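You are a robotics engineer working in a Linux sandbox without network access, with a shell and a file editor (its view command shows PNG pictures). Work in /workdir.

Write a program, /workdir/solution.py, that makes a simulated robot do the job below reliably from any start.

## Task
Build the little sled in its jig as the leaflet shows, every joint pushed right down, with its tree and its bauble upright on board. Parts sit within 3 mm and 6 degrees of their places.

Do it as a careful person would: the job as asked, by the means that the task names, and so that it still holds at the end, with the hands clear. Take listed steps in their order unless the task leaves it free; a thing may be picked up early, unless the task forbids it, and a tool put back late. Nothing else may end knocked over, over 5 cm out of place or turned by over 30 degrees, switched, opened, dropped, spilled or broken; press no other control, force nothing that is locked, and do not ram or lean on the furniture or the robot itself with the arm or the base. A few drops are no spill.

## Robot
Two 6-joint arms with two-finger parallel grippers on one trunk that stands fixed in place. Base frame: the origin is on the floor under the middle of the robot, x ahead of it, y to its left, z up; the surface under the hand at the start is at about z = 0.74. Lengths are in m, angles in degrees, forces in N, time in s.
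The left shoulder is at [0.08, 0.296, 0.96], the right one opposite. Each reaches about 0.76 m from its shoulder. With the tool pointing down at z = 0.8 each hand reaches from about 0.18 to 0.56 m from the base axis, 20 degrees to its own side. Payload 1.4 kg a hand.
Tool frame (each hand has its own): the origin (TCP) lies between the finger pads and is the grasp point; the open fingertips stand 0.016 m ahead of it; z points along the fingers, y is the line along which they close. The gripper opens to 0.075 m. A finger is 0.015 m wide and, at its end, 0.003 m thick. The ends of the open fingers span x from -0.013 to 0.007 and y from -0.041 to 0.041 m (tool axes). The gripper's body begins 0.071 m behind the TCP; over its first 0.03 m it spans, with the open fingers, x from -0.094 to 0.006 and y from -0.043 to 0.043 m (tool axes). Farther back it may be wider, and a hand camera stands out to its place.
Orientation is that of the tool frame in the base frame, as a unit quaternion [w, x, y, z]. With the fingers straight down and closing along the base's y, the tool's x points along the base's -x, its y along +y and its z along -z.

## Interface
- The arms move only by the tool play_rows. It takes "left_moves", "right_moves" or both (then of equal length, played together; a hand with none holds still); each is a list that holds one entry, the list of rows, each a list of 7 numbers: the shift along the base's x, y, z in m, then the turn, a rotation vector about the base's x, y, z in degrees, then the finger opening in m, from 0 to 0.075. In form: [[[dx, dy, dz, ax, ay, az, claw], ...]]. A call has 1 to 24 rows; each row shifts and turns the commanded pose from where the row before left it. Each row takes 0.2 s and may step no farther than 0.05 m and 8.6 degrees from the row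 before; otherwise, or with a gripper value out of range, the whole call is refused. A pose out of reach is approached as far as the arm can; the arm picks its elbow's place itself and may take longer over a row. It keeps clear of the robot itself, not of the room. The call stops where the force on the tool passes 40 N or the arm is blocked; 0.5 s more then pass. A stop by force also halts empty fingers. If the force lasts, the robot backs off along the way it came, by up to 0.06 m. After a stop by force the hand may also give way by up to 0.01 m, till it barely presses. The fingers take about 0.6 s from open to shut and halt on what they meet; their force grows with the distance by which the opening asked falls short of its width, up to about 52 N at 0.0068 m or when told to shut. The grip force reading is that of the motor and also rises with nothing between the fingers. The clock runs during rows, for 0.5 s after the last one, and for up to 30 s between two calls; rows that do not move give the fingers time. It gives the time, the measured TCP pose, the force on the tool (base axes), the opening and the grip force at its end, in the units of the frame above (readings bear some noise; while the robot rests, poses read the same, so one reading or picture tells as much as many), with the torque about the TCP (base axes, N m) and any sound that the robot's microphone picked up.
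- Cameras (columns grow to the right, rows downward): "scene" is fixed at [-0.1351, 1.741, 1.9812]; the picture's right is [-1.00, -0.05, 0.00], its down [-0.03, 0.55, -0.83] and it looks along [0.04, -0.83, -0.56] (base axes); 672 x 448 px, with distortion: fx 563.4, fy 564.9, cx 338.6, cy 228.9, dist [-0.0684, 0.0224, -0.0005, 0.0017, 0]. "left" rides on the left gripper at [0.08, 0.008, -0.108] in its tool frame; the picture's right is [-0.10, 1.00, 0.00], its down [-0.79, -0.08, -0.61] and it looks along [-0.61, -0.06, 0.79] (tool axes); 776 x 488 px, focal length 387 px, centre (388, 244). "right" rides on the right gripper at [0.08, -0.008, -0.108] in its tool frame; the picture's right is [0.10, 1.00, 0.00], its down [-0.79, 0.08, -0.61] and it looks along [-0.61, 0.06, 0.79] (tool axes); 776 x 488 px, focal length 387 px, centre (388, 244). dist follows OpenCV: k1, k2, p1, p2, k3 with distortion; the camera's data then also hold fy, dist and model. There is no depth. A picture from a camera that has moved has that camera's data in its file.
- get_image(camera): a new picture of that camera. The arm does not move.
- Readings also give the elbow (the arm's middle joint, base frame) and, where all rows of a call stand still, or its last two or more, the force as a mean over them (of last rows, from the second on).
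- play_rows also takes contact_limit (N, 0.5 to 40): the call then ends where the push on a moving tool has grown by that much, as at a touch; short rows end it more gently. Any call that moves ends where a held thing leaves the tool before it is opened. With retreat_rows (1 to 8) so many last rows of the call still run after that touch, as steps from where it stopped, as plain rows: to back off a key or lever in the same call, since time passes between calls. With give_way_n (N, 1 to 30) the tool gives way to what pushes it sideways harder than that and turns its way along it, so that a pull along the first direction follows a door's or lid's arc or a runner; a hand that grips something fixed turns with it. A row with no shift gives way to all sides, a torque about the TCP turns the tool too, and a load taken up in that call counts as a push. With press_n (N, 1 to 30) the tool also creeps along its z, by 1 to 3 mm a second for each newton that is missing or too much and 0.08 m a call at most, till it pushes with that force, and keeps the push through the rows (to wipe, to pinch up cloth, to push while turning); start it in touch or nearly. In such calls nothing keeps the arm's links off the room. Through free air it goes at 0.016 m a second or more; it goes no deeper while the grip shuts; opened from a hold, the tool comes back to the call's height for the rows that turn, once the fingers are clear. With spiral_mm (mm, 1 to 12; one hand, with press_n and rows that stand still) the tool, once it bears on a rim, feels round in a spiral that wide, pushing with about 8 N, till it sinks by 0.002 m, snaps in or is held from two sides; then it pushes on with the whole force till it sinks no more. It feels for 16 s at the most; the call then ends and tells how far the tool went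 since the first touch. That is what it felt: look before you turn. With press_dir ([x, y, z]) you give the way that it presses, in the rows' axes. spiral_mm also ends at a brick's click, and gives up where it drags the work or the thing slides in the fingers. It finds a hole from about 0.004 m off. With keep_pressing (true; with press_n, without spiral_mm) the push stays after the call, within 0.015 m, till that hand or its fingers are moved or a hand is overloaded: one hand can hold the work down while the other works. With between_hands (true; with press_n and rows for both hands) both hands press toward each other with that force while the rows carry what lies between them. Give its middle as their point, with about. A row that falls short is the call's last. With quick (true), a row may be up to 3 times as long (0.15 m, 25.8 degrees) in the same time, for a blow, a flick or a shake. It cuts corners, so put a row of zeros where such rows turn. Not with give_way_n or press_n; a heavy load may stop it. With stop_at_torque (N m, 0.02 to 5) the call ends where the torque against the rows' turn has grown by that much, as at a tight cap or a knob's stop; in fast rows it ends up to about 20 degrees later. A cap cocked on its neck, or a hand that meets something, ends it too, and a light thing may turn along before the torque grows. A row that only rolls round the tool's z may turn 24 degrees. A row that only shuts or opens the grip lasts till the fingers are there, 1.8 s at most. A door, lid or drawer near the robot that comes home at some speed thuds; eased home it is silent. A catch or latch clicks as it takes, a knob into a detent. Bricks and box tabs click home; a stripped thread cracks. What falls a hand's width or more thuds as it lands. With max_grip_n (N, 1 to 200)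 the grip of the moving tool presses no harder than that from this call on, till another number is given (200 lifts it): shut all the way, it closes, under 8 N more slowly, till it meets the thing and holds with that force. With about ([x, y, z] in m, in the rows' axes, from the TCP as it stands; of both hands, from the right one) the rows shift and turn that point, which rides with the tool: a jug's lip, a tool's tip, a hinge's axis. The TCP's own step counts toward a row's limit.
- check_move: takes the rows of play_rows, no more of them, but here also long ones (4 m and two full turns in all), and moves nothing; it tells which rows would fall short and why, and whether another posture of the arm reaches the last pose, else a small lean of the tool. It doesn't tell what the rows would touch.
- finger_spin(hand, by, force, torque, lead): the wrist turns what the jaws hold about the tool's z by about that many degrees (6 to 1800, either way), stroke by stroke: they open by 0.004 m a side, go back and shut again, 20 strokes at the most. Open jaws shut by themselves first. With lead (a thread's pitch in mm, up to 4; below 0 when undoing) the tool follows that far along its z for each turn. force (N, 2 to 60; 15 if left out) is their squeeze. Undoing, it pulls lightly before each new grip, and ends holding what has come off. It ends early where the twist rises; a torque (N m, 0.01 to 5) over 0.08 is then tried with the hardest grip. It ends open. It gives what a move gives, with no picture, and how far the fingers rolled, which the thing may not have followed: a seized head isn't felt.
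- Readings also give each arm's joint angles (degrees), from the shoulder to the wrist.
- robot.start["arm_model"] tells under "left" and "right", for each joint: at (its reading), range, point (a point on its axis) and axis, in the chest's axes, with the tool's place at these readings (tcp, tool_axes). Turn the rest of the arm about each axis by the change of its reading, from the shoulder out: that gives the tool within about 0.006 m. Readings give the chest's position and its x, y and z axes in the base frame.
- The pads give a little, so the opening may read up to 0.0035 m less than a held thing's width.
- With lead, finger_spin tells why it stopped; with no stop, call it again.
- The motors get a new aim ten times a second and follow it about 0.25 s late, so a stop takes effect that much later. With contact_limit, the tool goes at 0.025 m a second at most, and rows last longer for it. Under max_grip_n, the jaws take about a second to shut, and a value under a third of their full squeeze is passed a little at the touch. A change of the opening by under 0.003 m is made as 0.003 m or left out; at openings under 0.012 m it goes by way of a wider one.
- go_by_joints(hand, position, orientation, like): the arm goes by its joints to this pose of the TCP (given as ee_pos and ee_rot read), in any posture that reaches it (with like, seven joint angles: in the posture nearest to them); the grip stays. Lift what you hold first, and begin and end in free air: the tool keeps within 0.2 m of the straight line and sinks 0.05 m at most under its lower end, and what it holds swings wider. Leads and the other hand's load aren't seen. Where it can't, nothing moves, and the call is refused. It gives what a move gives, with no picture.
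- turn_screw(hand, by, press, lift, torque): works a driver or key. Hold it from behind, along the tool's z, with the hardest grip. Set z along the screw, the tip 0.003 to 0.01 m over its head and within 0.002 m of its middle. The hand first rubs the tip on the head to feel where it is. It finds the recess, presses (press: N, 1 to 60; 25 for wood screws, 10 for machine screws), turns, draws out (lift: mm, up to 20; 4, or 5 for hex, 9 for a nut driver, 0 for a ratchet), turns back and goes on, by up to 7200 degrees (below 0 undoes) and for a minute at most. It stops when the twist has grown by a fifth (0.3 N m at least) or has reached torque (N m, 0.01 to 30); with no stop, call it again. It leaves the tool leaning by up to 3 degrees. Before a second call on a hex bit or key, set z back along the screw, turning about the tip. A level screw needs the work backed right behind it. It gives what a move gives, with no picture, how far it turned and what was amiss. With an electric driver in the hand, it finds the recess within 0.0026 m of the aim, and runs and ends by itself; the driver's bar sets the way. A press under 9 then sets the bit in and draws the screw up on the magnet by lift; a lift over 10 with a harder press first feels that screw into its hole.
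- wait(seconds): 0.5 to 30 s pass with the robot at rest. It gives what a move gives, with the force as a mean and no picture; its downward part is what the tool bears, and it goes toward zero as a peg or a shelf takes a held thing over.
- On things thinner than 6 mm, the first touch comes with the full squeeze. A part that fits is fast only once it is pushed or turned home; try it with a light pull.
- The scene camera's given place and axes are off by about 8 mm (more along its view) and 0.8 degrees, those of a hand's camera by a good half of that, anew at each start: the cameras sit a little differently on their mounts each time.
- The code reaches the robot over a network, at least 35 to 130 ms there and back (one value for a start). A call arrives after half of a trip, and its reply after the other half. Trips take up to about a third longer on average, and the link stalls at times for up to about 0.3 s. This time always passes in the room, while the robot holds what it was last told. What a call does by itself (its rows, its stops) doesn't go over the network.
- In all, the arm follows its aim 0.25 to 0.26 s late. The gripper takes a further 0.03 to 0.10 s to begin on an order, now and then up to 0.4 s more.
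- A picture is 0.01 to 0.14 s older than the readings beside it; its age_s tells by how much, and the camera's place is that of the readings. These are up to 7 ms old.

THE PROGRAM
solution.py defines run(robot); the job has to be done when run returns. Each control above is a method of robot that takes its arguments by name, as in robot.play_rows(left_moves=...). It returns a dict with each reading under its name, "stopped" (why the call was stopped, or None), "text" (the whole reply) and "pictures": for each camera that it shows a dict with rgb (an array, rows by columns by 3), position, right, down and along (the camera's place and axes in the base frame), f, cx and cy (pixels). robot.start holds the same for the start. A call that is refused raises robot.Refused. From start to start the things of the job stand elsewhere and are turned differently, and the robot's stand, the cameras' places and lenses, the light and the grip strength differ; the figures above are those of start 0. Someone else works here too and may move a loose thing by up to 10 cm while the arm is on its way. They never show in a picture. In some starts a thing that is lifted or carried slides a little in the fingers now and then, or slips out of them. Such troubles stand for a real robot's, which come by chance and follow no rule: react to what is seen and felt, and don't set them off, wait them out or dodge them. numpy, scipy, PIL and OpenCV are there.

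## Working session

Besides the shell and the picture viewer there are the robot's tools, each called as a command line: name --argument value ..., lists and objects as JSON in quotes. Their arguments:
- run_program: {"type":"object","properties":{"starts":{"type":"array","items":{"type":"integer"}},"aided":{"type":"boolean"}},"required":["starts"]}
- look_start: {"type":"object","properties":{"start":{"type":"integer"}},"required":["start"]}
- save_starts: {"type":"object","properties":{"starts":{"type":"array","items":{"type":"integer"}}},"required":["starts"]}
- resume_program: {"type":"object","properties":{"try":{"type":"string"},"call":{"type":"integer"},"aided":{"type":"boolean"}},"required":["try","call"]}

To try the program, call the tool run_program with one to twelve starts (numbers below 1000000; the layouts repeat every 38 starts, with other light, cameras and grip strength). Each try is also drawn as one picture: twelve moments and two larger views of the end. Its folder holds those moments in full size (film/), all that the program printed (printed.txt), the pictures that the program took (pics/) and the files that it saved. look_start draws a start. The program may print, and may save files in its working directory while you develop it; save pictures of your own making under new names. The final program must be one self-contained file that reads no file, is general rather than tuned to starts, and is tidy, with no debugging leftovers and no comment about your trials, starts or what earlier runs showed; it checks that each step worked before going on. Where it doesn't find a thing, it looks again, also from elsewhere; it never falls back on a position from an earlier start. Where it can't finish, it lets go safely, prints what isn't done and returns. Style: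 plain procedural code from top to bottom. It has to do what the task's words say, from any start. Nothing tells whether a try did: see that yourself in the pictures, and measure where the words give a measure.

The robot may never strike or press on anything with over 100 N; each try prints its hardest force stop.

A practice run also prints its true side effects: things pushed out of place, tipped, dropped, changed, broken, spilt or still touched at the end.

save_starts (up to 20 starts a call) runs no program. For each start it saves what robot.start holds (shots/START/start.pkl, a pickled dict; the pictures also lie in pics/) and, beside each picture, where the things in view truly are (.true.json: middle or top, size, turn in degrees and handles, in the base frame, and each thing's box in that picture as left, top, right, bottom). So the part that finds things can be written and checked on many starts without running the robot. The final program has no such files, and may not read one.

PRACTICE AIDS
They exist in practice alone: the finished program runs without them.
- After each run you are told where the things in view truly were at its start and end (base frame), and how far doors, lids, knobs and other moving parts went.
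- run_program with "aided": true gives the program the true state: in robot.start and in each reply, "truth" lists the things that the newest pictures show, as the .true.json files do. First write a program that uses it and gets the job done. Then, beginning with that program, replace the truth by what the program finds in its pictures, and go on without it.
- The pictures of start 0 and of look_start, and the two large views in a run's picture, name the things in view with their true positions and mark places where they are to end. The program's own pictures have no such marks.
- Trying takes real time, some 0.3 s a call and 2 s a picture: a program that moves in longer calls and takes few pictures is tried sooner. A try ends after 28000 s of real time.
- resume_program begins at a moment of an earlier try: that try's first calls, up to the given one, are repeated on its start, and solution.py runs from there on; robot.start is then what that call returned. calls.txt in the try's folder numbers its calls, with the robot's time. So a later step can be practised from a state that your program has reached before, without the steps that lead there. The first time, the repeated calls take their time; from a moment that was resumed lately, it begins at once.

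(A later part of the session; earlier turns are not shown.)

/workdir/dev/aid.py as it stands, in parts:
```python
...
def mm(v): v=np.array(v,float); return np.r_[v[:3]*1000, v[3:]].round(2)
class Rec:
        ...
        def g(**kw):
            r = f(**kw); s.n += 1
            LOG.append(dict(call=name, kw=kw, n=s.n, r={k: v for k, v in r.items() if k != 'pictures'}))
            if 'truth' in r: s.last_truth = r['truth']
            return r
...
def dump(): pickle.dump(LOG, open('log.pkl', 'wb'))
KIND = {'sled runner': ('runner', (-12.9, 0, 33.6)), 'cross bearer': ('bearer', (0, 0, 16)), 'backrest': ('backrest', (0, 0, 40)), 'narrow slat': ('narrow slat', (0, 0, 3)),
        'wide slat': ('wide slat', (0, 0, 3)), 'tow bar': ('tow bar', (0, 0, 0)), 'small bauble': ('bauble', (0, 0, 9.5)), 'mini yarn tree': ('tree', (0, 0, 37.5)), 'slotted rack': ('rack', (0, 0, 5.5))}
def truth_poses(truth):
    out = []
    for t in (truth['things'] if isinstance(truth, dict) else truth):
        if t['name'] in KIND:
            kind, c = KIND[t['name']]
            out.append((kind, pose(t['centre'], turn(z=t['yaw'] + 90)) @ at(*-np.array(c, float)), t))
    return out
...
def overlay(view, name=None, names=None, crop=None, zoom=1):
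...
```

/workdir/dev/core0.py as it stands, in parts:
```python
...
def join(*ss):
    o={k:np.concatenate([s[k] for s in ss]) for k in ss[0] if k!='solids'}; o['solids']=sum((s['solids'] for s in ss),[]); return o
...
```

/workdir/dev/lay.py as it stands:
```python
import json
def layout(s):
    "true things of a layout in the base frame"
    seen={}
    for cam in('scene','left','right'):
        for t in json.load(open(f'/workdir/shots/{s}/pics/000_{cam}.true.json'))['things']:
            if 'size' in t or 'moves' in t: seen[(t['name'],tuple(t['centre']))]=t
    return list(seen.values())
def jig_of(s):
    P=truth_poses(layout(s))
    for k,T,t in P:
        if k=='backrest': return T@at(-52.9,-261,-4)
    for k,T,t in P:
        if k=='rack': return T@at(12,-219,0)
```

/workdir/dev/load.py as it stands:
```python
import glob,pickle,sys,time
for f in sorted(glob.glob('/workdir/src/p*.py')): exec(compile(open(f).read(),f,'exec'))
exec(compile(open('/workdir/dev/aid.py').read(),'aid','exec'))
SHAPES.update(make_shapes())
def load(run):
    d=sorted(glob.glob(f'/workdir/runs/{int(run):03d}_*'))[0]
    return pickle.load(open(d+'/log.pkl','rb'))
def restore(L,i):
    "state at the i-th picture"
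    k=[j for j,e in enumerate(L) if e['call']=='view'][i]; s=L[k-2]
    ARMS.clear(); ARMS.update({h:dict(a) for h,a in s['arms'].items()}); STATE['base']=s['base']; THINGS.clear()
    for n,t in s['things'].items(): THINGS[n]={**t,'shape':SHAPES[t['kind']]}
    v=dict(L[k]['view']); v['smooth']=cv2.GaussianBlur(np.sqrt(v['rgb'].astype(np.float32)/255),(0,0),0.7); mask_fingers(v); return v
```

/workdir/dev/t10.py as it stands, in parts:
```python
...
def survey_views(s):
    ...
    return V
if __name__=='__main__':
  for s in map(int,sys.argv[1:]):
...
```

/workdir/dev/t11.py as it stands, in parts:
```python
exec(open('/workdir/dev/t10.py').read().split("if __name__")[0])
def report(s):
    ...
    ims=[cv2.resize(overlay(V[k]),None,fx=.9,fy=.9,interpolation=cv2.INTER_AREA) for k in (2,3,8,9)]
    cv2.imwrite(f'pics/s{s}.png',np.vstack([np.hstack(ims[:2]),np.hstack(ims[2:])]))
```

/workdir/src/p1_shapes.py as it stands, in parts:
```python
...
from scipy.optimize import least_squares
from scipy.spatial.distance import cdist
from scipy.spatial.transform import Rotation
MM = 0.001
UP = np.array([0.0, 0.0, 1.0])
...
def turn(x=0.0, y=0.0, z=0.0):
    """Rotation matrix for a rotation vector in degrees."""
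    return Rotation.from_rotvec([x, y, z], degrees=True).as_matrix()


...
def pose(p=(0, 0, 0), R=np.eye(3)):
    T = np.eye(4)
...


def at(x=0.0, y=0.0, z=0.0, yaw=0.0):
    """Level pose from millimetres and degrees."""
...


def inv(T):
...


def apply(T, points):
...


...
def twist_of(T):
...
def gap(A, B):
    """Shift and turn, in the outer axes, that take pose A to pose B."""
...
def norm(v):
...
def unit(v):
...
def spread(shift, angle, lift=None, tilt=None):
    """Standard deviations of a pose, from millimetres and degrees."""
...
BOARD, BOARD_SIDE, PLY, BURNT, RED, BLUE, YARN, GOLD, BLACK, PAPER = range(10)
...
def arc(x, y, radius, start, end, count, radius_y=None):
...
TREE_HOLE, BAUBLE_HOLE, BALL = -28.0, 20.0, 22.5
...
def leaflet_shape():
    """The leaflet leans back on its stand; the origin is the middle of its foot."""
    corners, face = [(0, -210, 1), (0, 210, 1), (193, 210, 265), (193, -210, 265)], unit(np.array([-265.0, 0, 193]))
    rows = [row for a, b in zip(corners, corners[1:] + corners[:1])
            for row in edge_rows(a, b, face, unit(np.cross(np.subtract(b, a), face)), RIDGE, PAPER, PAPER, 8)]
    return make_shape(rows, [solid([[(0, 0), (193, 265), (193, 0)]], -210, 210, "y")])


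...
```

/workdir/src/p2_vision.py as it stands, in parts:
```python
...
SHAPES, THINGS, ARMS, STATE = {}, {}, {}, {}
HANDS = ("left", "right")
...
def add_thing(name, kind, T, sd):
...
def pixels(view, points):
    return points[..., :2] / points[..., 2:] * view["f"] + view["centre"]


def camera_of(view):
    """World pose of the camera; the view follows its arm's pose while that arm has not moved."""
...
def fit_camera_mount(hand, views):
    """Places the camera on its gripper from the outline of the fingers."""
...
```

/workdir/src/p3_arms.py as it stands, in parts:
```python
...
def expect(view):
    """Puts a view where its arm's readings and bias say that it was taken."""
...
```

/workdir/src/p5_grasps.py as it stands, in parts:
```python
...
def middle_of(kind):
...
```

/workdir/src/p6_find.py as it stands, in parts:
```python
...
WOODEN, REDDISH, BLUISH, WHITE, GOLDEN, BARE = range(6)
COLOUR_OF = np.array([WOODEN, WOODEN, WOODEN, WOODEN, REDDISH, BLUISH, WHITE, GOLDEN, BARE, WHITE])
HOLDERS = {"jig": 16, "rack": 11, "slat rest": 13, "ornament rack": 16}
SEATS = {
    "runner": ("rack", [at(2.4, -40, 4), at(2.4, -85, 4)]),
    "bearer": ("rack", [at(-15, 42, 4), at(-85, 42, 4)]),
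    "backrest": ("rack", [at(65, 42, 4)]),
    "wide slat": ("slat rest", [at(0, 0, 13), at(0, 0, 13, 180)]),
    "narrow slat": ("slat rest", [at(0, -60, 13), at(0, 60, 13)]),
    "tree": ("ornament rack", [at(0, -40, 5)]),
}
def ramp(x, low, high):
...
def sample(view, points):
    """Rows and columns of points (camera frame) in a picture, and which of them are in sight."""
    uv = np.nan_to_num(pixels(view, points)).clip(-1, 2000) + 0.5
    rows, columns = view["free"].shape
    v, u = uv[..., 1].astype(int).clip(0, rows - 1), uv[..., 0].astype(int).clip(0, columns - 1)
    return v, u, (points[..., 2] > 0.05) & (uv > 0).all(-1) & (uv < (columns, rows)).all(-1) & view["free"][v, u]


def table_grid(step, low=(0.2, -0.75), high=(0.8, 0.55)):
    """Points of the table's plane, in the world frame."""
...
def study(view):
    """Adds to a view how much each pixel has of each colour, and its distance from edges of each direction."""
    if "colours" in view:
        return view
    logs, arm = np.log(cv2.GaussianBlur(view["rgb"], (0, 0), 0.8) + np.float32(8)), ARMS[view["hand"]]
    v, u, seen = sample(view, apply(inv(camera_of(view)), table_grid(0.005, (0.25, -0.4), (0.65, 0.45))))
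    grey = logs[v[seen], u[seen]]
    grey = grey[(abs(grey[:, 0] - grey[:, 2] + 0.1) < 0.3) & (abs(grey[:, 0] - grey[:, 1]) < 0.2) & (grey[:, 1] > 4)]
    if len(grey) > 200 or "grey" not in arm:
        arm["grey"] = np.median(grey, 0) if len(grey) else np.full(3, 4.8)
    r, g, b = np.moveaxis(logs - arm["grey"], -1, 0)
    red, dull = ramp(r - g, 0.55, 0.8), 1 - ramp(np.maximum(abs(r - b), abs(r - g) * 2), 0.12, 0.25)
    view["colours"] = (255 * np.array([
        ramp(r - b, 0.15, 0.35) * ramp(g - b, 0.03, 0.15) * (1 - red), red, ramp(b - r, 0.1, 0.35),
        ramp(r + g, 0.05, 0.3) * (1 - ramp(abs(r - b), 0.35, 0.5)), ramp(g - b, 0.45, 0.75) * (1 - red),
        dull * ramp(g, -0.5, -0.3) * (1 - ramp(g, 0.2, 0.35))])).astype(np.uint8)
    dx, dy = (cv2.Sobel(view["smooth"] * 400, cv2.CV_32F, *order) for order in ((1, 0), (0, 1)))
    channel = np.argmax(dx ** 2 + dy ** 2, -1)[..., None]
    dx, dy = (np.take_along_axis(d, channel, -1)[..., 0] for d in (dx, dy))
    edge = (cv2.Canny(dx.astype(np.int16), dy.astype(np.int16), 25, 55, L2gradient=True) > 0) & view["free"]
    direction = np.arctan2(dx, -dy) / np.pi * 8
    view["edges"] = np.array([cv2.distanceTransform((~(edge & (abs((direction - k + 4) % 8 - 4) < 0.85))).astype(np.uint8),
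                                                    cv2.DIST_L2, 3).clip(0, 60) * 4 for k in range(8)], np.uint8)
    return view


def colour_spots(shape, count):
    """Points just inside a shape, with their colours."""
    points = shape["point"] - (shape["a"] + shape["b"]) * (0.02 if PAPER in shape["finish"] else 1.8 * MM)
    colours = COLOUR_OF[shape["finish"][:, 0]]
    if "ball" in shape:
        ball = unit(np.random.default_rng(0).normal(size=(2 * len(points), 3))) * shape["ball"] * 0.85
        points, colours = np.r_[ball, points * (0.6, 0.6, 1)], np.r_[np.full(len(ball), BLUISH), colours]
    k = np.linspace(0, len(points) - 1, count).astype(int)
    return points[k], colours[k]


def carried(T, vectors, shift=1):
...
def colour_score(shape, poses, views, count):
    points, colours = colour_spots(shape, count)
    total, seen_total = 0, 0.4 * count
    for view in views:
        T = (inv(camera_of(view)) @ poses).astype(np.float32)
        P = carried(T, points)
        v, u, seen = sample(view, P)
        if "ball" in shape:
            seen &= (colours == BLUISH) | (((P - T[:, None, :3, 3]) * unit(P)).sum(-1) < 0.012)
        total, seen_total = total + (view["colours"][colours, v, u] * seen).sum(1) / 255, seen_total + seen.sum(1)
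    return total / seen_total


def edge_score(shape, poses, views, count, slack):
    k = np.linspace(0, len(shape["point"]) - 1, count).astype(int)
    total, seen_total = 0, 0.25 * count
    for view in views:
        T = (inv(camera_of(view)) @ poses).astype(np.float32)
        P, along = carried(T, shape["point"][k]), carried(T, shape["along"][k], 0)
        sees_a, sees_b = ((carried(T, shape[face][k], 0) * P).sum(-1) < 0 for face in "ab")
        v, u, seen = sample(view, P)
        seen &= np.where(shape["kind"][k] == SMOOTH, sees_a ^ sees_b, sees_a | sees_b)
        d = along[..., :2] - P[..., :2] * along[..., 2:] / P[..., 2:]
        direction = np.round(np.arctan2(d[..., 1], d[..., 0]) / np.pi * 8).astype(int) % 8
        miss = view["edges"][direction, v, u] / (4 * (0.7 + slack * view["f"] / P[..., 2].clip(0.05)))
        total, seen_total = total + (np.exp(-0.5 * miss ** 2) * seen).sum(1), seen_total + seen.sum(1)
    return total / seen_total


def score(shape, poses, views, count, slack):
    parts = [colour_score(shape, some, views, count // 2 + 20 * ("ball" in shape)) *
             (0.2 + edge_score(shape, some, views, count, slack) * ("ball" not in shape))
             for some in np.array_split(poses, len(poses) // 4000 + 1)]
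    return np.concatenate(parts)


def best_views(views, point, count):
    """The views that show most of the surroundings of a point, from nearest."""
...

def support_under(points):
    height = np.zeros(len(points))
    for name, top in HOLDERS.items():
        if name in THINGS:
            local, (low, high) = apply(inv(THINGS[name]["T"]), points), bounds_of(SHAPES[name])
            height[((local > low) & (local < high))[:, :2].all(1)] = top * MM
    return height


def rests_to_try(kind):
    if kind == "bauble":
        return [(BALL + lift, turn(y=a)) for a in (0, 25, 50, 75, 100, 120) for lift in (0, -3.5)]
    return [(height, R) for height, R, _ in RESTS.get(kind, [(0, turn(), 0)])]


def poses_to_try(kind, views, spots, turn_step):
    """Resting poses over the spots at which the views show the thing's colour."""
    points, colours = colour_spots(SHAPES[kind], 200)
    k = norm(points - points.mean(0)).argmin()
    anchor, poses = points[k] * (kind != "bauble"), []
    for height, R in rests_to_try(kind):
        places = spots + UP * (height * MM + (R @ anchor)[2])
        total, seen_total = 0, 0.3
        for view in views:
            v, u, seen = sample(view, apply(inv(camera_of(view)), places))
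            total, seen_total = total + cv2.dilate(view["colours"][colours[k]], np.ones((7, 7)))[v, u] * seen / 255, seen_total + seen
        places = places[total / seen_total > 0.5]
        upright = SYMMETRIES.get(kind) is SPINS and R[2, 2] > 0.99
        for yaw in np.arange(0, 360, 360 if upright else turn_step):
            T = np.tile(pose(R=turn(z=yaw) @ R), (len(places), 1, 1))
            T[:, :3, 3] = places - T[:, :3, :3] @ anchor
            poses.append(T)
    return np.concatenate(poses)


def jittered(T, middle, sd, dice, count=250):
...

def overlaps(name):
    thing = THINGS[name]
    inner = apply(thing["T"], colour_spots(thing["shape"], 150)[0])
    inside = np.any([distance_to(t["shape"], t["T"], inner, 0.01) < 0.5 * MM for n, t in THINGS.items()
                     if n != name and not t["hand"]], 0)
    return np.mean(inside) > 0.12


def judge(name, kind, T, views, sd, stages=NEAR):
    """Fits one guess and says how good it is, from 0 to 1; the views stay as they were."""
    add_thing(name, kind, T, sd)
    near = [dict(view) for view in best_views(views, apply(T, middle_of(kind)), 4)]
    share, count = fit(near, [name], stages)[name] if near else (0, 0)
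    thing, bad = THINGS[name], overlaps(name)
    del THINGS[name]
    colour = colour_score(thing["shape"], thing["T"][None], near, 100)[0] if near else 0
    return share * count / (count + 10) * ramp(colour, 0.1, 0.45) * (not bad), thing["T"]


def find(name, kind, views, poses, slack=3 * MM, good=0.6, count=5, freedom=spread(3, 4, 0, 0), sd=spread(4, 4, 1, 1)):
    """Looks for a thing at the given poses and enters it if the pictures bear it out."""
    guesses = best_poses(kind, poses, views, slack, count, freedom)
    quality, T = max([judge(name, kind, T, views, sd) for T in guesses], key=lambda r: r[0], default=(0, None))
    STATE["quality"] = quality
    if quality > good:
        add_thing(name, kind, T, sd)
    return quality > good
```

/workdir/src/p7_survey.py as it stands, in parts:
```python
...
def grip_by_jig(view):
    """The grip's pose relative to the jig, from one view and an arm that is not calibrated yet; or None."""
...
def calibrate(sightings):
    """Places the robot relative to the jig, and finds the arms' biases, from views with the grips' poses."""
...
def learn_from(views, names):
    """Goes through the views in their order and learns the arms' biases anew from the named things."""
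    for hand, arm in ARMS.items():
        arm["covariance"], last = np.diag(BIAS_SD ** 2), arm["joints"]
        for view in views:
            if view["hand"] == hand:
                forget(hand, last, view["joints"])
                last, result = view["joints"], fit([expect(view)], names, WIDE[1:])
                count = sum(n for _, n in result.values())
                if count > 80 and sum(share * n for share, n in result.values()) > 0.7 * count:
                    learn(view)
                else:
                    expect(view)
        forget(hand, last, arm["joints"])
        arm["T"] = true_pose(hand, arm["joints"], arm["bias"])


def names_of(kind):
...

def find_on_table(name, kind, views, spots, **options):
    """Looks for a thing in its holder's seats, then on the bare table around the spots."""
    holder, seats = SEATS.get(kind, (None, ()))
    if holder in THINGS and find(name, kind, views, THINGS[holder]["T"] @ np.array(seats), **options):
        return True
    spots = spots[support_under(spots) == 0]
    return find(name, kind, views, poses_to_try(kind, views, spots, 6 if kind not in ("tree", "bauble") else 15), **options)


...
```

View /workdir/pics/s25.png

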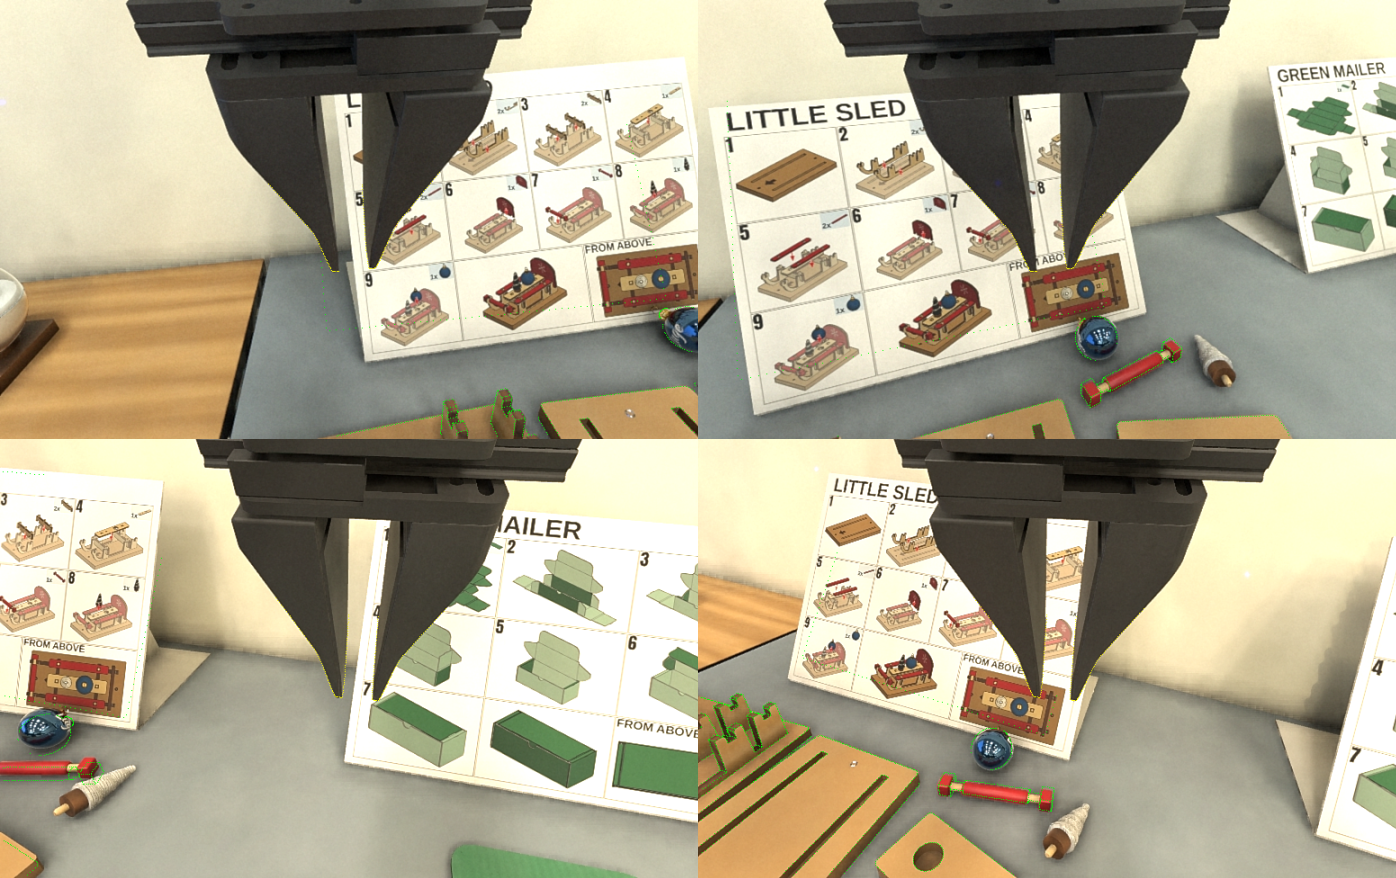

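```bash
cd /workdir; cat > dev/cache.py <<'E'
exec(open('/workdir/dev/t10.py').read().split("if __name__")[0])
import os
def cached(s):
    f=f'/tmp/cal{s}.pkl'; THINGS.clear()
    if not os.path.exists(f):
        V=survey_views(s)
        for h in HANDS: fit_camera_mount(h,[v for v in V if v['hand']==h][::2])
        S=[(v,grip_by_jig(expect(v))) for v in V]; S=[x for x in S if x[1] is not None]
        calibrate(S); learn_from(V,['jig'])
        for v in V: v.pop('colours'); v.pop('edges')
        pickle.dump((V,dict(ARMS),STATE['base']),open(f,'wb'))
    V,A,STATE['base']=pickle.load(open(f,'rb')); ARMS.update(A); add_thing('jig','jig',at(),FIXED)
    for v in V: study(v)
    return V
def report(s):
    pairs=[]; miss=[]; B=STATE['base']
    TP=truth_poses(layout(s)); C=lambda t:np.array(KIND[t['name']][1])*MM
    for it in range(3):
        pairs=[]
        for k,T,t in TP:
            c=apply(B,t['centre']); e=[apply(x['T'],C(t)) for x in THINGS.values() if x['kind']==k]
            pairs.append((k,c,min(e,key=lambda p:norm(p-c)) if e else None))
        ok=[(c,p) for k,c,p in pairs if p is not None and norm(p-c)<(.06,.02,.008)[it] and k not in('tree','bauble')]
        a,b=np.array(ok).transpose(1,0,2); ma,mb=a.mean(0),b.mean(0)
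        w=np.degrees(np.arctan2(np.cross(a-ma,b-mb)[:,2].sum(),((a-ma)*(b-mb))[:,:2].sum())); R=turn(z=w); B=pose((mb-R@ma)*(1,1,0),R)@B
    np.save(f'/workdir/dev/jig{s}.npy',inv(B))
    return 'base err %s jig %s'%(mm(gap(inv(B),inv(STATE['base'])))[[0,1,5]].round(1),mm(twist_of(inv(B)))[[0,1,5]].round()),['%s %s'%(k,None if p is None else ((p-c)*1000).round().astype(int).tolist()) for k,c,p in pairs if p is None or norm(p-c)>.003]
if __name__=='__main__':
    for s in map(int,sys.argv[1:]): cached(s)
E
export OMP_NUM_THREADS=1 OPENBLAS_NUM_THREADS=1; python3 dev/cache.py 0 3 7 10 13 & python3 dev/cache.py 14 19 25 31 34; wait
python3 - <<'E'
__name__='x'
exec(open('/workdir/dev/cache.py').read())
V=cached(25)
def ray(k,u,v):
    ox,oy={2:(0,0),3:(698,0),8:(0,439),9:(698,439)}[k]; w=V[k]
    uv=np.array([775-((u-ox+.5)/.9-.5),487-((v-oy+.5)/.9-.5)]); C=camera_of(w)
    return C[:3,3],unit(C[:3,:3]@np.r_[(uv-w['centre'])/w['f'],1])
def tri(*obs):
    A=0;b=0
    for o in obs:
        p,d=ray(*o); M=np.eye(3)-np.outer(d,d); A=A+M; b=b+M@p
    return (np.linalg.solve(A,b)*1000).round()
print('BL',tri((3,754,414),(2,366,361),(9,788,681)),'BR',tri((3,1145,313),(8,137,729),(9,1073,759)),'TL',tri((3,709,108),(9,829,474)),'TR',tri((2,683,58),(8,164,481)))
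B=np.array([np.load(f'/tmp/bias{s}.npy') for s in (0,3,7,10,13,14,19,25,31,34)]).reshape(20,-1)[:,:21]
B[:,:6]*=1000; print('mean',B.mean(0).round(1)); print('sd  ',B.std(0).round(1))
E
```

```text
BL [194. 214.   4.] BR [ 212. -206.    7.] TL [344. 221. 264.] TR [ 359. -200.  269.]
mean [ 0.  -0.   0.1 -2.1  0.4 -2.3  0.  -0.7  0.3  0.1 -0.1 -0.1  0.1  0.   0.1 -0.   0.1  0.   0.1  0.  -0. ]
sd   [1.7 3.2 3.5 1.6 0.9 3.3 0.5 0.7 1.9 0.5 0.3 0.4 0.5 0.9 0.5 0.  0.1 0.1 0.  0.  0. ]
```

```bash
cd /workdir; python3 - <<'E'
s=open('src/p1_shapes.py').read()
s=s.replace("corners, face = [(0, -210, 1), (0, 210, 1), (193, 210, 265), (193, -210, 265)], unit(np.array([-265.0, 0, 193]))","corners, face = [(0, -210, 4), (0, 210, 4), (150, 210, 265), (150, -210, 265)], unit(np.array([-261.0, 0, 150]))")
s=s.replace("[[(0, 0), (193, 265), (193, 0)]]","[[(-2, 0), (150, 265), (190, 0)]]")
open('src/p1_shapes.py','w').write(s)
E
python3 - <<'E'
__name__='x'
exec(open('/workdir/dev/cache.py').read())
rows=[]
for s in (0,7,14,19,25,31):
    V=cached(s); tiles=[]
    find_on_table('ornament rack','ornament rack',V,table_grid(.008,(.25,-.55),(.65,.1))) if 0 else None
    for name in ('mini yarn tree','small bauble'):
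        c=apply(STATE['base'],[t for t in layout(s) if t['name']==name][0]['centre'])
        for v in best_views(V,c,2):
            P=apply(inv(camera_of(v)),c); uv=pixels(v,P); r=int(55*MM*v['f']/P[2])
            C=v['colours']; m=np.dstack([np.maximum(C[BLUISH],C[WHITE]),np.maximum.reduce([C[WOODEN]//2,C[WHITE],C[GOLDEN]]),np.maximum.reduce([C[REDDISH],C[WHITE],C[WOODEN]//2,C[GOLDEN]])]); m=np.maximum(m,C[BARE][...,None]//4)
            for im in (v['rgb'][...,::-1],m): tiles.append(cv2.resize(cv2.getRectSubPix(np.ascontiguousarray(im),(2*r,2*r),tuple(map(float,uv))),(130,130))[::-1,::-1])
    rows.append(np.hstack(tiles+[tiles[0]*0]*(8-len(tiles))))
cv2.imwrite('pics/a.png',np.vstack(rows))
E
```

```text
(no output)
```

View /workdir/pics/a.png

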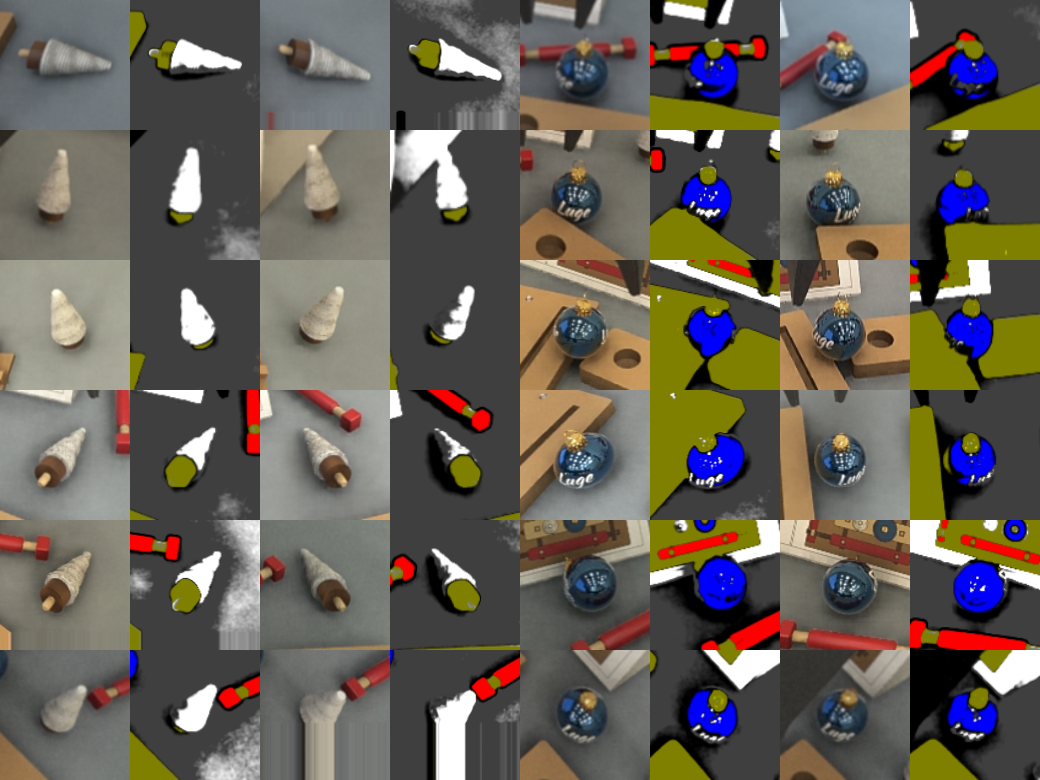

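```bash
cd /workdir; python3 - <<'E'
s=open('src/p6_find.py').read()
s=s.replace('''    "wide slat": ("slat rest", [at(0, 0, 13), at(0, 0, 13, 180)]),
    "narrow slat": ("slat rest", [at(0, -60, 13), at(0, 60, 13)]),
''','''    "slat rest": ("wide slat", [at(0, 0, -13)]),
''')
s=s.replace('''    return [(height, R) for height, R, _ in RESTS.get(kind, [(0, turn(), 0)])]
''','''    if kind in ("wide slat", "narrow slat"):
        return [(0, turn()), (13, turn())]
    return [(height, R) for height, R, _ in RESTS.get(kind, [(0, turn(), 0)])][:2 if kind == "bearer" else None]
''')
s=s.replace('''def support_under(points):''','''def bare_share(views, points):
    """How much like bare table each point looks, in the view where it does most."""
    best = np.zeros(len(points))
    for view in views:
        v, u, seen = sample(view, apply(inv(camera_of(view)), points))
        best = np.maximum(best, cv2.blur(study(view)["colours"][BARE], (5, 5))[v, u] * seen / 255)
    return best


def table_spots(views, step, reach):
    """The points of the table within reach of a stretch that is seen bare, and not behind the leaflet."""
    coarse, spots = table_grid(0.01), table_grid(step)
    if "leaflet" in THINGS:
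        behind = lambda P: (apply(inv(THINGS["leaflet"]["T"]), P) * (-1, 1, 0)).T
        coarse, spots = (P[(behind(P)[0] > 0) | (abs(behind(P)[1]) > 0.21)] for P in (coarse, spots))
    bare = coarse[bare_share(views, coarse) > 0.8]
    bare = bare[cKDTree(bare).query_ball_point(bare, 0.021, return_length=True) >= 8]
    return spots[cKDTree(bare).query(spots)[0] < reach]


def support_under(points):''')
s=s.replace('''    points, colours = colour_spots(SHAPES[kind], 200)
    k = norm(points - points.mean(0)).argmin()
    anchor, poses = points[k] * (kind != "bauble"), []
''','''    points, colours = colour_spots(SHAPES[kind], 200)
    k = (norm(points - points.mean(0)) + (kind == "tree") * (colours != WOODEN)).argmin()
    anchor, poses = points[k] * (kind != "bauble"), []
    masks = [cv2.dilate(view["colours"][colours[k]], np.ones((9, 9))) for view in views]
''')
s=s.replace('''        for view in views:
            v, u, seen = sample(view, apply(inv(camera_of(view)), places))
            total, seen_total = total + cv2.dilate(view["colours"][colours[k]], np.ones((7, 7)))[v, u] * seen / 255, seen_total + seen
        places = places[total / seen_total > 0.5]
''','''        for view, mask in zip(views, masks):
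            v, u, seen = sample(view, apply(inv(camera_of(view)), places))
            total, seen_total = total + mask[v, u] / 255 * seen, seen_total + seen
        places = places[total / seen_total > (0.3 if kind == "tree" else 0.5)]
''')
s=s.replace('''        for yaw in np.arange(0, 360, 360 if upright else turn_step):''','''        half = kind in ("narrow slat", "tow bar", "bearer") and R[2, 2] > 0.99
        for yaw in np.arange(0, 180 if half else 360, 360 if upright else turn_step):''')
s=s.replace('''def score(shape, poses, views, count, slack):
    parts''','''def score(shape, poses, views, count, slack):
    views = [view for view in views if sample(view, apply(inv(camera_of(view)) @ poses[0], shape["point"]))[2].any()
             or sample(view, apply(inv(camera_of(view)), poses[:, :3, 3]))[2].any()]
    parts''')
s=s.replace('total, seen_total = 0, 0.4 * count','total, seen_total = np.zeros(len(poses)), 0.4 * count').replace('total, seen_total = 0, 0.25 * count','total, seen_total = np.zeros(len(poses)), 0.25 * count')
s=s.replace('P[..., 2:] * along','XX').replace('along[..., 2:] / P[..., 2:]','along[..., 2:] / P[..., 2:].clip(0.01)')
s=s.replace('uv = np.nan_to_num(pixels(view, points)).clip(-1, 2000) + 0.5','uv = pixels(view, points).clip(-1, 2000) + 0.5')
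open('src/p6_find.py','w').write(s)
s=open('src/p2_vision.py').read()
s=s.replace('return points[..., :2] / points[..., 2:] * view["f"]','return points[..., :2] / points[..., 2:].clip(0.005) * view["f"]')
open('src/p2_vision.py','w').write(s)
s=open('src/p1_shapes.py').read()
s=s.replace('from scipy.spatial.distance','from scipy.spatial import cKDTree\nfrom scipy.spatial.distance')
open('src/p1_shapes.py','w').write(s)
s=open('src/p7_survey.py').read()
i=s.index('def find_on_table')
s=s[:i]+'''def find_on_table(name, kind, views, spots):
    """Looks for a thing in its holder's seats, then on the table at the spots."""
    holder, seats = SEATS.get(kind, (None, ()))
    if holder in THINGS and find(name, kind, views, THINGS[holder]["T"] @ np.array(seats)):
        return True
    spots = spots[support_under(spots) == 0] if kind != "bauble" else spots
    return find(name, kind, views, poses_to_try(kind, views, spots, 15 if kind in ("tree", "bauble") else 6))


def take_stock(views):
    """Enters whatever the views show and is not known yet."""
    if "leaflet" not in THINGS:
        poses = np.array([at(x, y, 0, yaw) for x in range(110, 290, 8) for y in range(-120, 121, 8) for yaw in range(-15, 16, 2)])
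        find("leaflet", "leaflet", views, poses, 5 * MM, 3, spread(5, 1.5, 0, 0))
        print('leaflet', round(STATE['quality'], 2), end=' ')
    wide, close = table_spots(views, 0.008, 0.12), table_spots(views, 0.005, 0.05)
    for kind in ("rack", "ornament rack", "wide slat", "narrow slat", "slat rest", "runner", "backrest", "bearer", "tow bar", "bauble", "tree"):
        for name in names_of(kind):
            if name not in THINGS:
                t0 = time.time()
                find_on_table(name, kind, views, wide if kind in ("rack", "wide slat", "narrow slat") else close)
                print(name[:4], '%.2f/%.0fs' % (STATE['quality'], time.time() - t0), end=' ')
'''
open('src/p7_survey.py','w').write(s)
s=open('src/p6_find.py').read()
s=s.replace('slack=3 * MM, good=0.6, count=5','slack=3 * MM, count=5')
s=s.replace('''    if quality > good:
        add_thing(name, kind, T, sd)
    return quality > good''','''    if quality > GOOD.get(kind, 0.65):
        add_thing(name, kind, T, sd)
    return name in THINGS''')
s=s.replace('SEATS = {','GOOD = {"leaflet": 0.45, "rack": 0.5, "slat rest": 0.45, "bauble": 0.4, "tree": 0.45, "tow bar": 0.55, "backrest": 0.55}\nSEATS = {')
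open('src/p6_find.py','w').write(s)
E
cat > dev/t12.py <<'E'
__name__='x'
exec(open('/workdir/dev/cache.py').read())
for s in map(int,sys.argv[1:]):
    V=cached(s); t0=time.time(); print(s,end=' '); take_stock(V)
    print('\n  ',*report(s),'leaflet',mm(twist_of(THINGS['leaflet']['T']))[[0,1,5]].round() if 'leaflet' in THINGS else None,'%.0fs'%(time.time()-t0),flush=True)
    pickle.dump({n:(t['kind'],t['T']) for n,t in THINGS.items()},open(f'/tmp/found{s}.pkl','wb'))
    ims=[cv2.resize(overlay(V[k]),None,fx=.9,fy=.9,interpolation=cv2.INTER_AREA) for k in (4,3,5,9)]
    cv2.imwrite(f'pics/s{s}.png',np.vstack([np.hstack(ims[:2]),np.hstack(ims[2:])]))
E
cat > dev/two.sh <<'E'
export OMP_NUM_THREADS=1 OPENBLAS_NUM_THREADS=1
timeout 560 python3 $1 $2 > /tmp/a.txt 2>&1 & timeout 560 python3 $1 $3 > /tmp/b.txt 2>&1; wait; cat /tmp/a.txt /tmp/b.txt
E
sh dev/two.sh dev/t12.py "0 3 7 10 13" "14 19 25 31 34"
```

```text
0 leaflet 0.53 rack 0.74/11s orna 0.98/15s wide 0.83/14s narr 0.85/2s narr 0.84/2s slat 0.89/0s runn 0.85/0s runn 0.83/0s back 0.92/0s bear 0.86/15s bear 0.81/15s tow  0.73/2s baub 0.54/3s tree 0.83/7s 
   base err [1.3 1.7 0.1] jig [519. 130.  -0.] ['tow bar [4, -1, 0]', 'bauble [8, 0, -14]'] leaflet [250.  33.  -4.] 89s
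3 leaflet 0.52 rack 0.70/12s orna 0.99/13s wide 0.88/15s narr 0.86/2s narr 0.82/2s slat 0.91/0s runn 0.83/0s runn 0.80/0s back 0.85/0s bear 0.81/0s bear 0.77/14s tow  0.82/2s baub 0.57/2s tree 0.53/6s 
   base err [-2.7 -0.1 -0.2] jig [469.  80.  -0.] ['bauble [5, -1, -11]', 'tree [113, 605, -26]'] leaflet [235.  89.  -6.] 71s
7 leaflet 0.64 rack 0.71/10s orna 0.99/13s wide 0.91/12s narr 0.88/2s narr 0.86/2s slat 0.92/0s runn 0.90/0s runn 0.89/0s back 0.94/0s bear 0.91/0s bear 0.86/0s tow  0.88/2s baub 0.75/3s tree 0.63/6s 
   base err [3.9 6.1 0.4] jig [520. 130.   0.] ['bauble [12, 2, -15]', 'tree [14, 410, -26]'] leaflet [253.  20.  -3.] 54s
10 leaflet 0.48 rack 0.68/12s orna 0.98/14s wide 0.87/15s narr 0.94/2s narr 0.93/2s slat 0.92/0s runn 0.83/0s runn 0.80/0s back 0.85/0s bear 0.78/0s bear 0.79/15s tow  0.84/2s baub 0.59/4s tree 0.52/6s 
   base err [-1.6 -2.3  0.1] jig [470.  80.   0.] ['bauble [3, -6, -15]', 'tree [79, 299, -26]'] leaflet [239.  -1.  -5.] 75s
13 leaflet 0.52 rack 0.73/10s orna 0.97/12s wide 0.90/12s narr 0.92/2s narr 0.85/2s slat 0.91/0s runn 0.83/0s runn 0.79/0s back 0.87/0s bear 0.79/0s bear 0.74/13s tow  0.83/2s baub 0.68/3s tree 0.53/6s 
   base err [-1.   1.2  0. ] jig [420. 130.  -0.] ['tow bar [3, -1, -1]', 'bauble [7, -5, 0]', 'tree [144, 425, -27]'] leaflet [233.  56.  -3.] 66s
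14 leaflet 0.58 rack 0.77/12s orna 0.96/14s wide 0.88/16s narr 0.92/3s narr 0.87/2s slat 0.91/0s runn 0.89/0s runn 0.85/0s back 0.92/0s bear 0.91/15s bear 0.89/14s tow  0.91/2s baub 0.55/3s tree 0.61/7s 
   base err [0.2 2.2 1. ] jig [570.  80.   0.] ['bauble [16, 0, -25]', 'tree [260, 478, -26]'] leaflet [209.  83. -13.] 90s
19 leaflet 0.51 rack 0.73/8s orna 0.99/11s wide 0.77/9s narr 0.91/2s narr 0.00/2s slat 0.74/0s runn 0.90/0s runn 0.88/0s back 0.96/0s bear 0.82/0s bear 0.91/10s tow  0.51/2s baub 0.55/3s tree 0.59/5s 
   base err [ 2.6  4.3 -0.9] jig [420. 180.   0.] ['narrow slat [-3, 119, 0]', 'tow bar None', 'bauble [9, 0, -18]', 'tree [74, 367, 1]'] leaflet [245.  13.  -3.] 55s
25 leaflet 0.49 rack 0.78/10s orna 0.98/12s wide 0.85/12s narr 0.92/2s narr 0.87/2s slat 0.89/0s runn 0.84/0s runn 0.83/0s back 0.92/0s bear 0.80/13s bear 0.77/13s tow  0.87/2s baub 0.68/3s tree 0.55/6s 
   base err [ 9.6 -0.5 -0.5] jig [420. 130.  -0.] ['tree [93, 379, 1]'] leaflet [236.  23.  -2.] 77s
31 leaflet 0.4 rack 0.70/13s orna 0.97/14s wide 0.74/17s narr 0.80/3s narr 0.77/3s slat 0.86/0s runn 0.84/0s runn 0.85/0s back 0.62/0s bear 0.79/0s bear 0.82/16s tow  0.89/2s baub 0.17/19s tree 0.55/7s 
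   base err [4.2 0.4 0.2] jig [ 459. -275.  -45.] ['bauble None', 'tree [114, 463, -26]'] leaflet None 95s
34 leaflet 0.57 rack 0.75/12s orna 0.90/15s wide 0.82/16s narr 0.91/2s narr 0.84/2s slat 0.90/0s runn 0.88/0s runn 0.85/0s back 0.92/0s bear 0.88/16s bear 0.87/15s tow  0.84/2s baub 0.61/3s tree 0.88/0s 
   base err [1.5 6.7 0.5] jig [470.  80.  -0.] ['tow bar [3, -2, -1]', 'bauble [2, -5, 4]'] leaflet [211.  82.   3.] 87s
```

```bash
cd /workdir; python3 - <<'E'
__name__='x'
exec(open('/workdir/dev/cache.py').read())
for s in (0,3,7,10,19):
    V=cached(s); B=inv(np.load(f'dev/jig{s}.npy'))
    c=apply(B,[t for t in layout(s) if t['name']=='small bauble'][0]['centre'])+UP*.017
    for v in best_views(V,c,3):
        v.pop('colours'); study(v)
        logs=np.log(cv2.GaussianBlur(v['rgb'],(0,0),.8)+np.float32(8))-ARMS[v['hand']]['grey']; out=[]
        for p in (c,np.array([0,0,.016]),np.array([0,-.069,.008])):
            y,x,ok=sample(v,apply(inv(camera_of(v)),p[None]))
            if not ok[0]: out.append('-'); continue
            q=logs[y[0]-3:y[0]+4,x[0]-3:x[0]+4].reshape(-1,3); r,g,b=q.T
            out.append('rg %.2f gb %.2f±%.2f g %.2f±%.2f'%(np.median(r-g),np.median(g-b),np.std(g-b),np.median(g),g.std()))
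        print(s,' | '.join(out))
E
```

```text
0 rg 0.22 gb 0.54±0.04 g 0.20±0.10 | rg 0.27 gb 0.37±0.00 g 0.05±0.01 | rg 0.25 gb 0.33±0.08 g -0.63±0.06
0 rg 0.21 gb 0.54±0.08 g 0.15±0.12 | rg 0.29 gb 0.36±0.00 g -0.12±0.00 | rg 0.24 gb 0.26±0.11 g -0.11±0.07
0 rg 0.22 gb 0.45±0.08 g 0.03±0.17 | - | -
3 rg 0.23 gb 0.62±0.05 g 0.31±0.11 | rg 0.27 gb 0.36±0.01 g 0.12±0.00 | rg 0.24 gb 0.32±0.10 g -0.49±0.05
3 rg 0.22 gb 0.53±0.09 g 0.20±0.18 | - | -
3 rg 0.19 gb 0.47±0.10 g 0.26±0.11 | - | rg 0.27 gb 0.33±0.08 g 0.08±0.05
7 rg 0.21 gb 0.57±0.05 g 0.19±0.10 | rg 0.27 gb 0.36±0.01 g 0.02±0.01 | rg 0.26 gb 0.35±0.08 g -0.51±0.04
7 rg 0.20 gb 0.50±0.07 g 0.12±0.13 | rg 0.28 gb 0.37±0.01 g -0.11±0.01 | rg 0.24 gb 0.27±0.12 g -0.08±0.08
7 rg 0.20 gb 0.46±0.09 g -0.09±0.29 | - | -
10 rg 0.22 gb 0.52±0.04 g 0.13±0.11 | - | rg 0.25 gb 0.34±0.06 g -0.02±0.04
10 rg 0.19 gb 0.53±0.07 g 0.21±0.15 | rg 0.25 gb 0.36±0.01 g 0.10±0.01 | rg 0.25 gb 0.34±0.09 g -0.57±0.06
10 rg 0.21 gb 0.49±0.06 g 0.06±0.18 | - | -
19 rg 0.19 gb 0.51±0.12 g 0.19±0.11 | - | rg 0.25 gb 0.33±0.01 g -0.51±0.04
19 rg 0.19 gb 0.49±0.11 g 0.15±0.13 | rg 0.26 gb 0.36±0.00 g -0.01±0.01 | rg 0.26 gb 0.33±0.04 g -0.68±0.05
19 rg 0.20 gb 0.50±0.07 g 0.09±0.14 | rg 0.25 gb 0.37±0.01 g -0.03±0.00 | rg 0.24 gb 0.32±0.08 g -0.72±0.06
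```

```bash
cd /workdir; python3 - <<'E'
s=open('src/p6_find.py').read()
s=s.replace('ramp(g - b, 0.45, 0.75) * (1 - red),','\n        ramp(2 * g - b - r, 0.14, 0.24) * ramp(g - b, 0.28, 0.4) * ramp(r - g, 0.05, 0.1),')
s=s.replace('''    points = shape["point"] - (shape["a"] + shape["b"]) * (0.02 if PAPER in shape["finish"] else 1.8 * MM)
    colours = COLOUR_OF[shape["finish"][:, 0]]
''','''    points, colours = shape["point"] - (shape["a"] + shape["b"]) * 1.8 * MM, COLOUR_OF[shape["finish"][:, 0]]
    if PAPER in shape["finish"]:
        low = shape["point"][:, 2] < 0.04
        outside = (shape["point"] + shape["b"] * 8 * MM)[low] - X * 6 * MM
        points = np.r_[(shape["point"] - shape["b"] * 4 * MM)[low], outside]
        colours = np.repeat([WHITE, BARE], low.sum())
''')
s=s.replace('k = (norm(points - points.mean(0)) + (kind == "tree") * (colours != WOODEN)).argmin()','k = norm(points - points.mean(0)).argmin()')
s=s.replace('(0.3 if kind == "tree" else 0.5)','0.5')
s=s.replace('''        return [(BALL + lift, turn(y=a)) for a in (0, 25, 50, 75, 100, 120) for lift in (0, -3.5)]''','''        return [(BALL, turn()), (BALL + 12.5, turn())]''')
s=s.replace('''def overlaps(name):''','''def capped(T, views, within=180):
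    """A bauble's pose, turned so that its cap lies where the views show gold."""
    dice = np.random.default_rng(0)
    cap = np.array([(x, y, z) for z in (23, 26, 29) for x, y in arc(0, 0, 4.5, 0, 300, 6)]) * MM
    points, weights = np.r_[cap, cap * (2, 2, 1)], np.repeat([1, -0.6], len(cap))
    for angle in (within / 2, 8, 3):
        tries = jittered(T, np.zeros(3), spread(0, 0, 0, angle), dice, 2000 if angle > 20 else 200)
        total = -1e-4 * np.degrees(np.arccos((tries[:, :3, 2] @ T[:3, 2]).clip(-1, 1))) - 99 * (tries[:, 2, 2] < -0.6)
        for view in views:
            M = inv(camera_of(view)) @ tries
            P, centre = carried(M, points), M[:, None, :3, 3]
            v, u, seen = sample(view, P)
            seen &= (((P - centre) * unit(P)).sum(-1) < 0) | (norm(np.cross(centre, unit(P))) > BALL * MM)
            total = total + ((study(view)["colours"][GOLDEN, v, u] / 255 - 0.15 * (weights > 0)) * seen) @ weights
        T = tries[total.argmax()]
    return T


def overlaps(name):''')
s=s.replace('''    add_thing(name, kind, T, sd)
    near = [dict(view) for view in best_views(views, apply(T, middle_of(kind)), 4)]
''','''    near = [dict(view) for view in best_views(views, apply(T, middle_of(kind)), 4)]
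    add_thing(name, kind, capped(T, near) if kind == "bauble" else T, sd)
''')
s=s.replace('''    if "ball" in shape:
        ball = unit(np.random.default_rng(0).normal(size=(2 * len(points), 3))) * shape["ball"] * 0.85
        points, colours = np.r_[ball, points * (0.6, 0.6, 1)], np.r_[np.full(len(ball), BLUISH), colours]
''','''    if "ball" in shape:
        points, colours = unit(np.random.default_rng(0).normal(size=(count, 3))) * shape["ball"] * 0.95, np.full(count, BLUISH)
''')
s=s.replace('''        P = carried(T, points)
        v, u, seen = sample(view, P)
        if "ball" in shape:
            seen &= (colours == BLUISH) | (((P - T[:, None, :3, 3]) * unit(P)).sum(-1) < 0.012)
''','''        v, u, seen = sample(view, carried(T, points))
''')
s=s.replace('''        T = (inv(camera_of(view)) @ poses).astype(np.float32)
        v, u, seen = sample(view, carried(T, points))
''','''        v, u, seen = sample(view, carried((inv(camera_of(view)) @ poses).astype(np.float32), points))
''')
s=s.replace('count // 2 + 20 * ("ball" in shape)','count // 2')
open('src/p6_find.py','w').write(s)
E
sed -i 's/take_stock(V)$/QUICK(s); take_stock(V)/' dev/t12.py; sed -i '2a def QUICK(s):\n    for n,(k,T) in pickle.load(open(f"/tmp/found{s}.pkl","rb")).items():\n        if k not in ("tree","bauble","leaflet","jig","tow bar"): add_thing(n,k,T,spread(1,1))' dev/t12.py
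sh dev/two.sh dev/t12.py "0 3 7 10 13" "14 19 25 31 34"
```

```text
0 leaflet 0.82 tow  0.73/2s baub 0.58/1s tree 0.83/5s 
   base err [1.3 1.7 0.1] jig [519. 130.  -0.] ['tow bar [4, -1, 0]', 'bauble [5, 2, -1]'] leaflet [217.  13.  -2.] 10s
3 leaflet 0.92 tow  0.82/2s baub 0.73/1s tree 0.84/7s 
   base err [-2.7 -0.1 -0.2] jig [469.  80.  -0.] ['bauble [7, -1, -1]'] leaflet [210.  80.  -3.] 12s
7 leaflet 0.93 tow  0.88/2s baub 0.48/1s tree 0.86/8s 
   base err [3.9 6.1 0.4] jig [520. 130.   0.] [] leaflet [228.   8.  -1.] 12s
10 leaflet 0.82 tow  0.84/2s baub 0.70/1s tree 0.84/5s 
   base err [-1.6 -2.3  0.1] jig [470.  80.   0.] ['bauble [3, 0, -1]'] leaflet [213. -10.  -2.] 9s
13 leaflet 0.79 tow  0.83/2s baub 0.69/1s tree 0.82/7s 
   base err [-1.   1.2  0. ] jig [420. 130.  -0.] ['tow bar [3, -1, -1]', 'bauble [4, 3, -1]'] leaflet [213.  48.   1.] 12s
14 leaflet 0.95 tow  0.91/2s baub 0.60/1s tree 0.86/4s 
   base err [0.2 2.2 1. ] jig [570.  80.   0.] ['bauble [5, -3, -2]'] leaflet [187.  72. -12.] 9s
19 leaflet 0.94 narr 0.00/1s tow  0.51/2s baub 0.54/1s tree 0.00/7s 
   base err [ 2.6  4.3 -0.9] jig [420. 180.   0.] ['narrow slat [-3, 119, 0]', 'tow bar None', 'bauble [5, 3, -1]', 'tree None'] leaflet [220.   7.   1.] 13s
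25 leaflet 0.69 tow  0.87/2s baub 0.70/1s tree 0.74/6s 
   base err [ 9.6 -0.5 -0.5] jig [420. 130.  -0.] ['bauble [10, 8, -1]'] leaflet [211.  14.   1.] 11s
31 leaflet 0.75 tow  0.89/1s baub 0.19/1s tree 0.00/8s 
   base err [4.2 0.4 0.2] jig [ 459. -275.  -45.] ['bauble None', 'tree None'] leaflet [198.  66.  -7.] 12s
34 leaflet 0.88 tow  0.84/2s baub 0.57/1s tree 0.88/0s 
   base err [1.5 6.7 0.5] jig [470.  80.  -0.] ['tow bar [3, -2, -1]', 'bauble [-4, -7, 3]'] leaflet [196.  71.   4.] 5s
```

```bash
cd /workdir; cat > dev/t13.py <<'E'
__name__='x'
exec(open('/workdir/dev/cache.py').read())
rows=[]
for s in (0,3,14,19,25):
    V=cached(s); tiles=[]
    for n,(k,T) in pickle.load(open(f"/tmp/found{s}.pkl","rb")).items(): add_thing(n,k,T,spread(1,1))
    c=THINGS['bauble']['T'][:3,3]; print(s,c.round(4),THINGS['bauble']['T'][:3,2].round(2))
    for v in best_views(V,c,3):
        P=apply(inv(camera_of(v)),c); uv=pixels(v,P); r=int(45*MM*v['f']/P[2])
        im=np.ascontiguousarray(overlay(v,zoom=3,names=['bauble'])[::-1,::-1])
        tiles.append(cv2.resize(cv2.getRectSubPix(im,(6*r,6*r),tuple(map(float,uv*3+1))),(190,190),interpolation=cv2.INTER_AREA)[::-1,::-1])
        tiles.append(cv2.cvtColor(cv2.resize(cv2.getRectSubPix(v['colours'][GOLDEN],(2*r,2*r),tuple(map(float,uv))),(190,190))[::-1,::-1],cv2.COLOR_GRAY2BGR))
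    rows.append(np.hstack(tiles+[tiles[0]*0]*(6-len(tiles))))
cv2.imwrite('pics/a.png',np.vstack(rows))
E
python3 dev/t13.py
```

```text
0 [ 0.1197 -0.2039  0.0219] [ 0.02 -0.05  1.  ]
3 [ 0.1734 -0.242   0.0217] [-0.06  0.02  1.  ]
14 [ 0.0585 -0.0819  0.0346] [-0.1   0.03  0.99]
19 [ 0.0599 -0.091   0.0223] [-0.25 -0.17  0.95]
25 [ 0.1831 -0.1166  0.0223] [ 0.95  0.24 -0.22]
```

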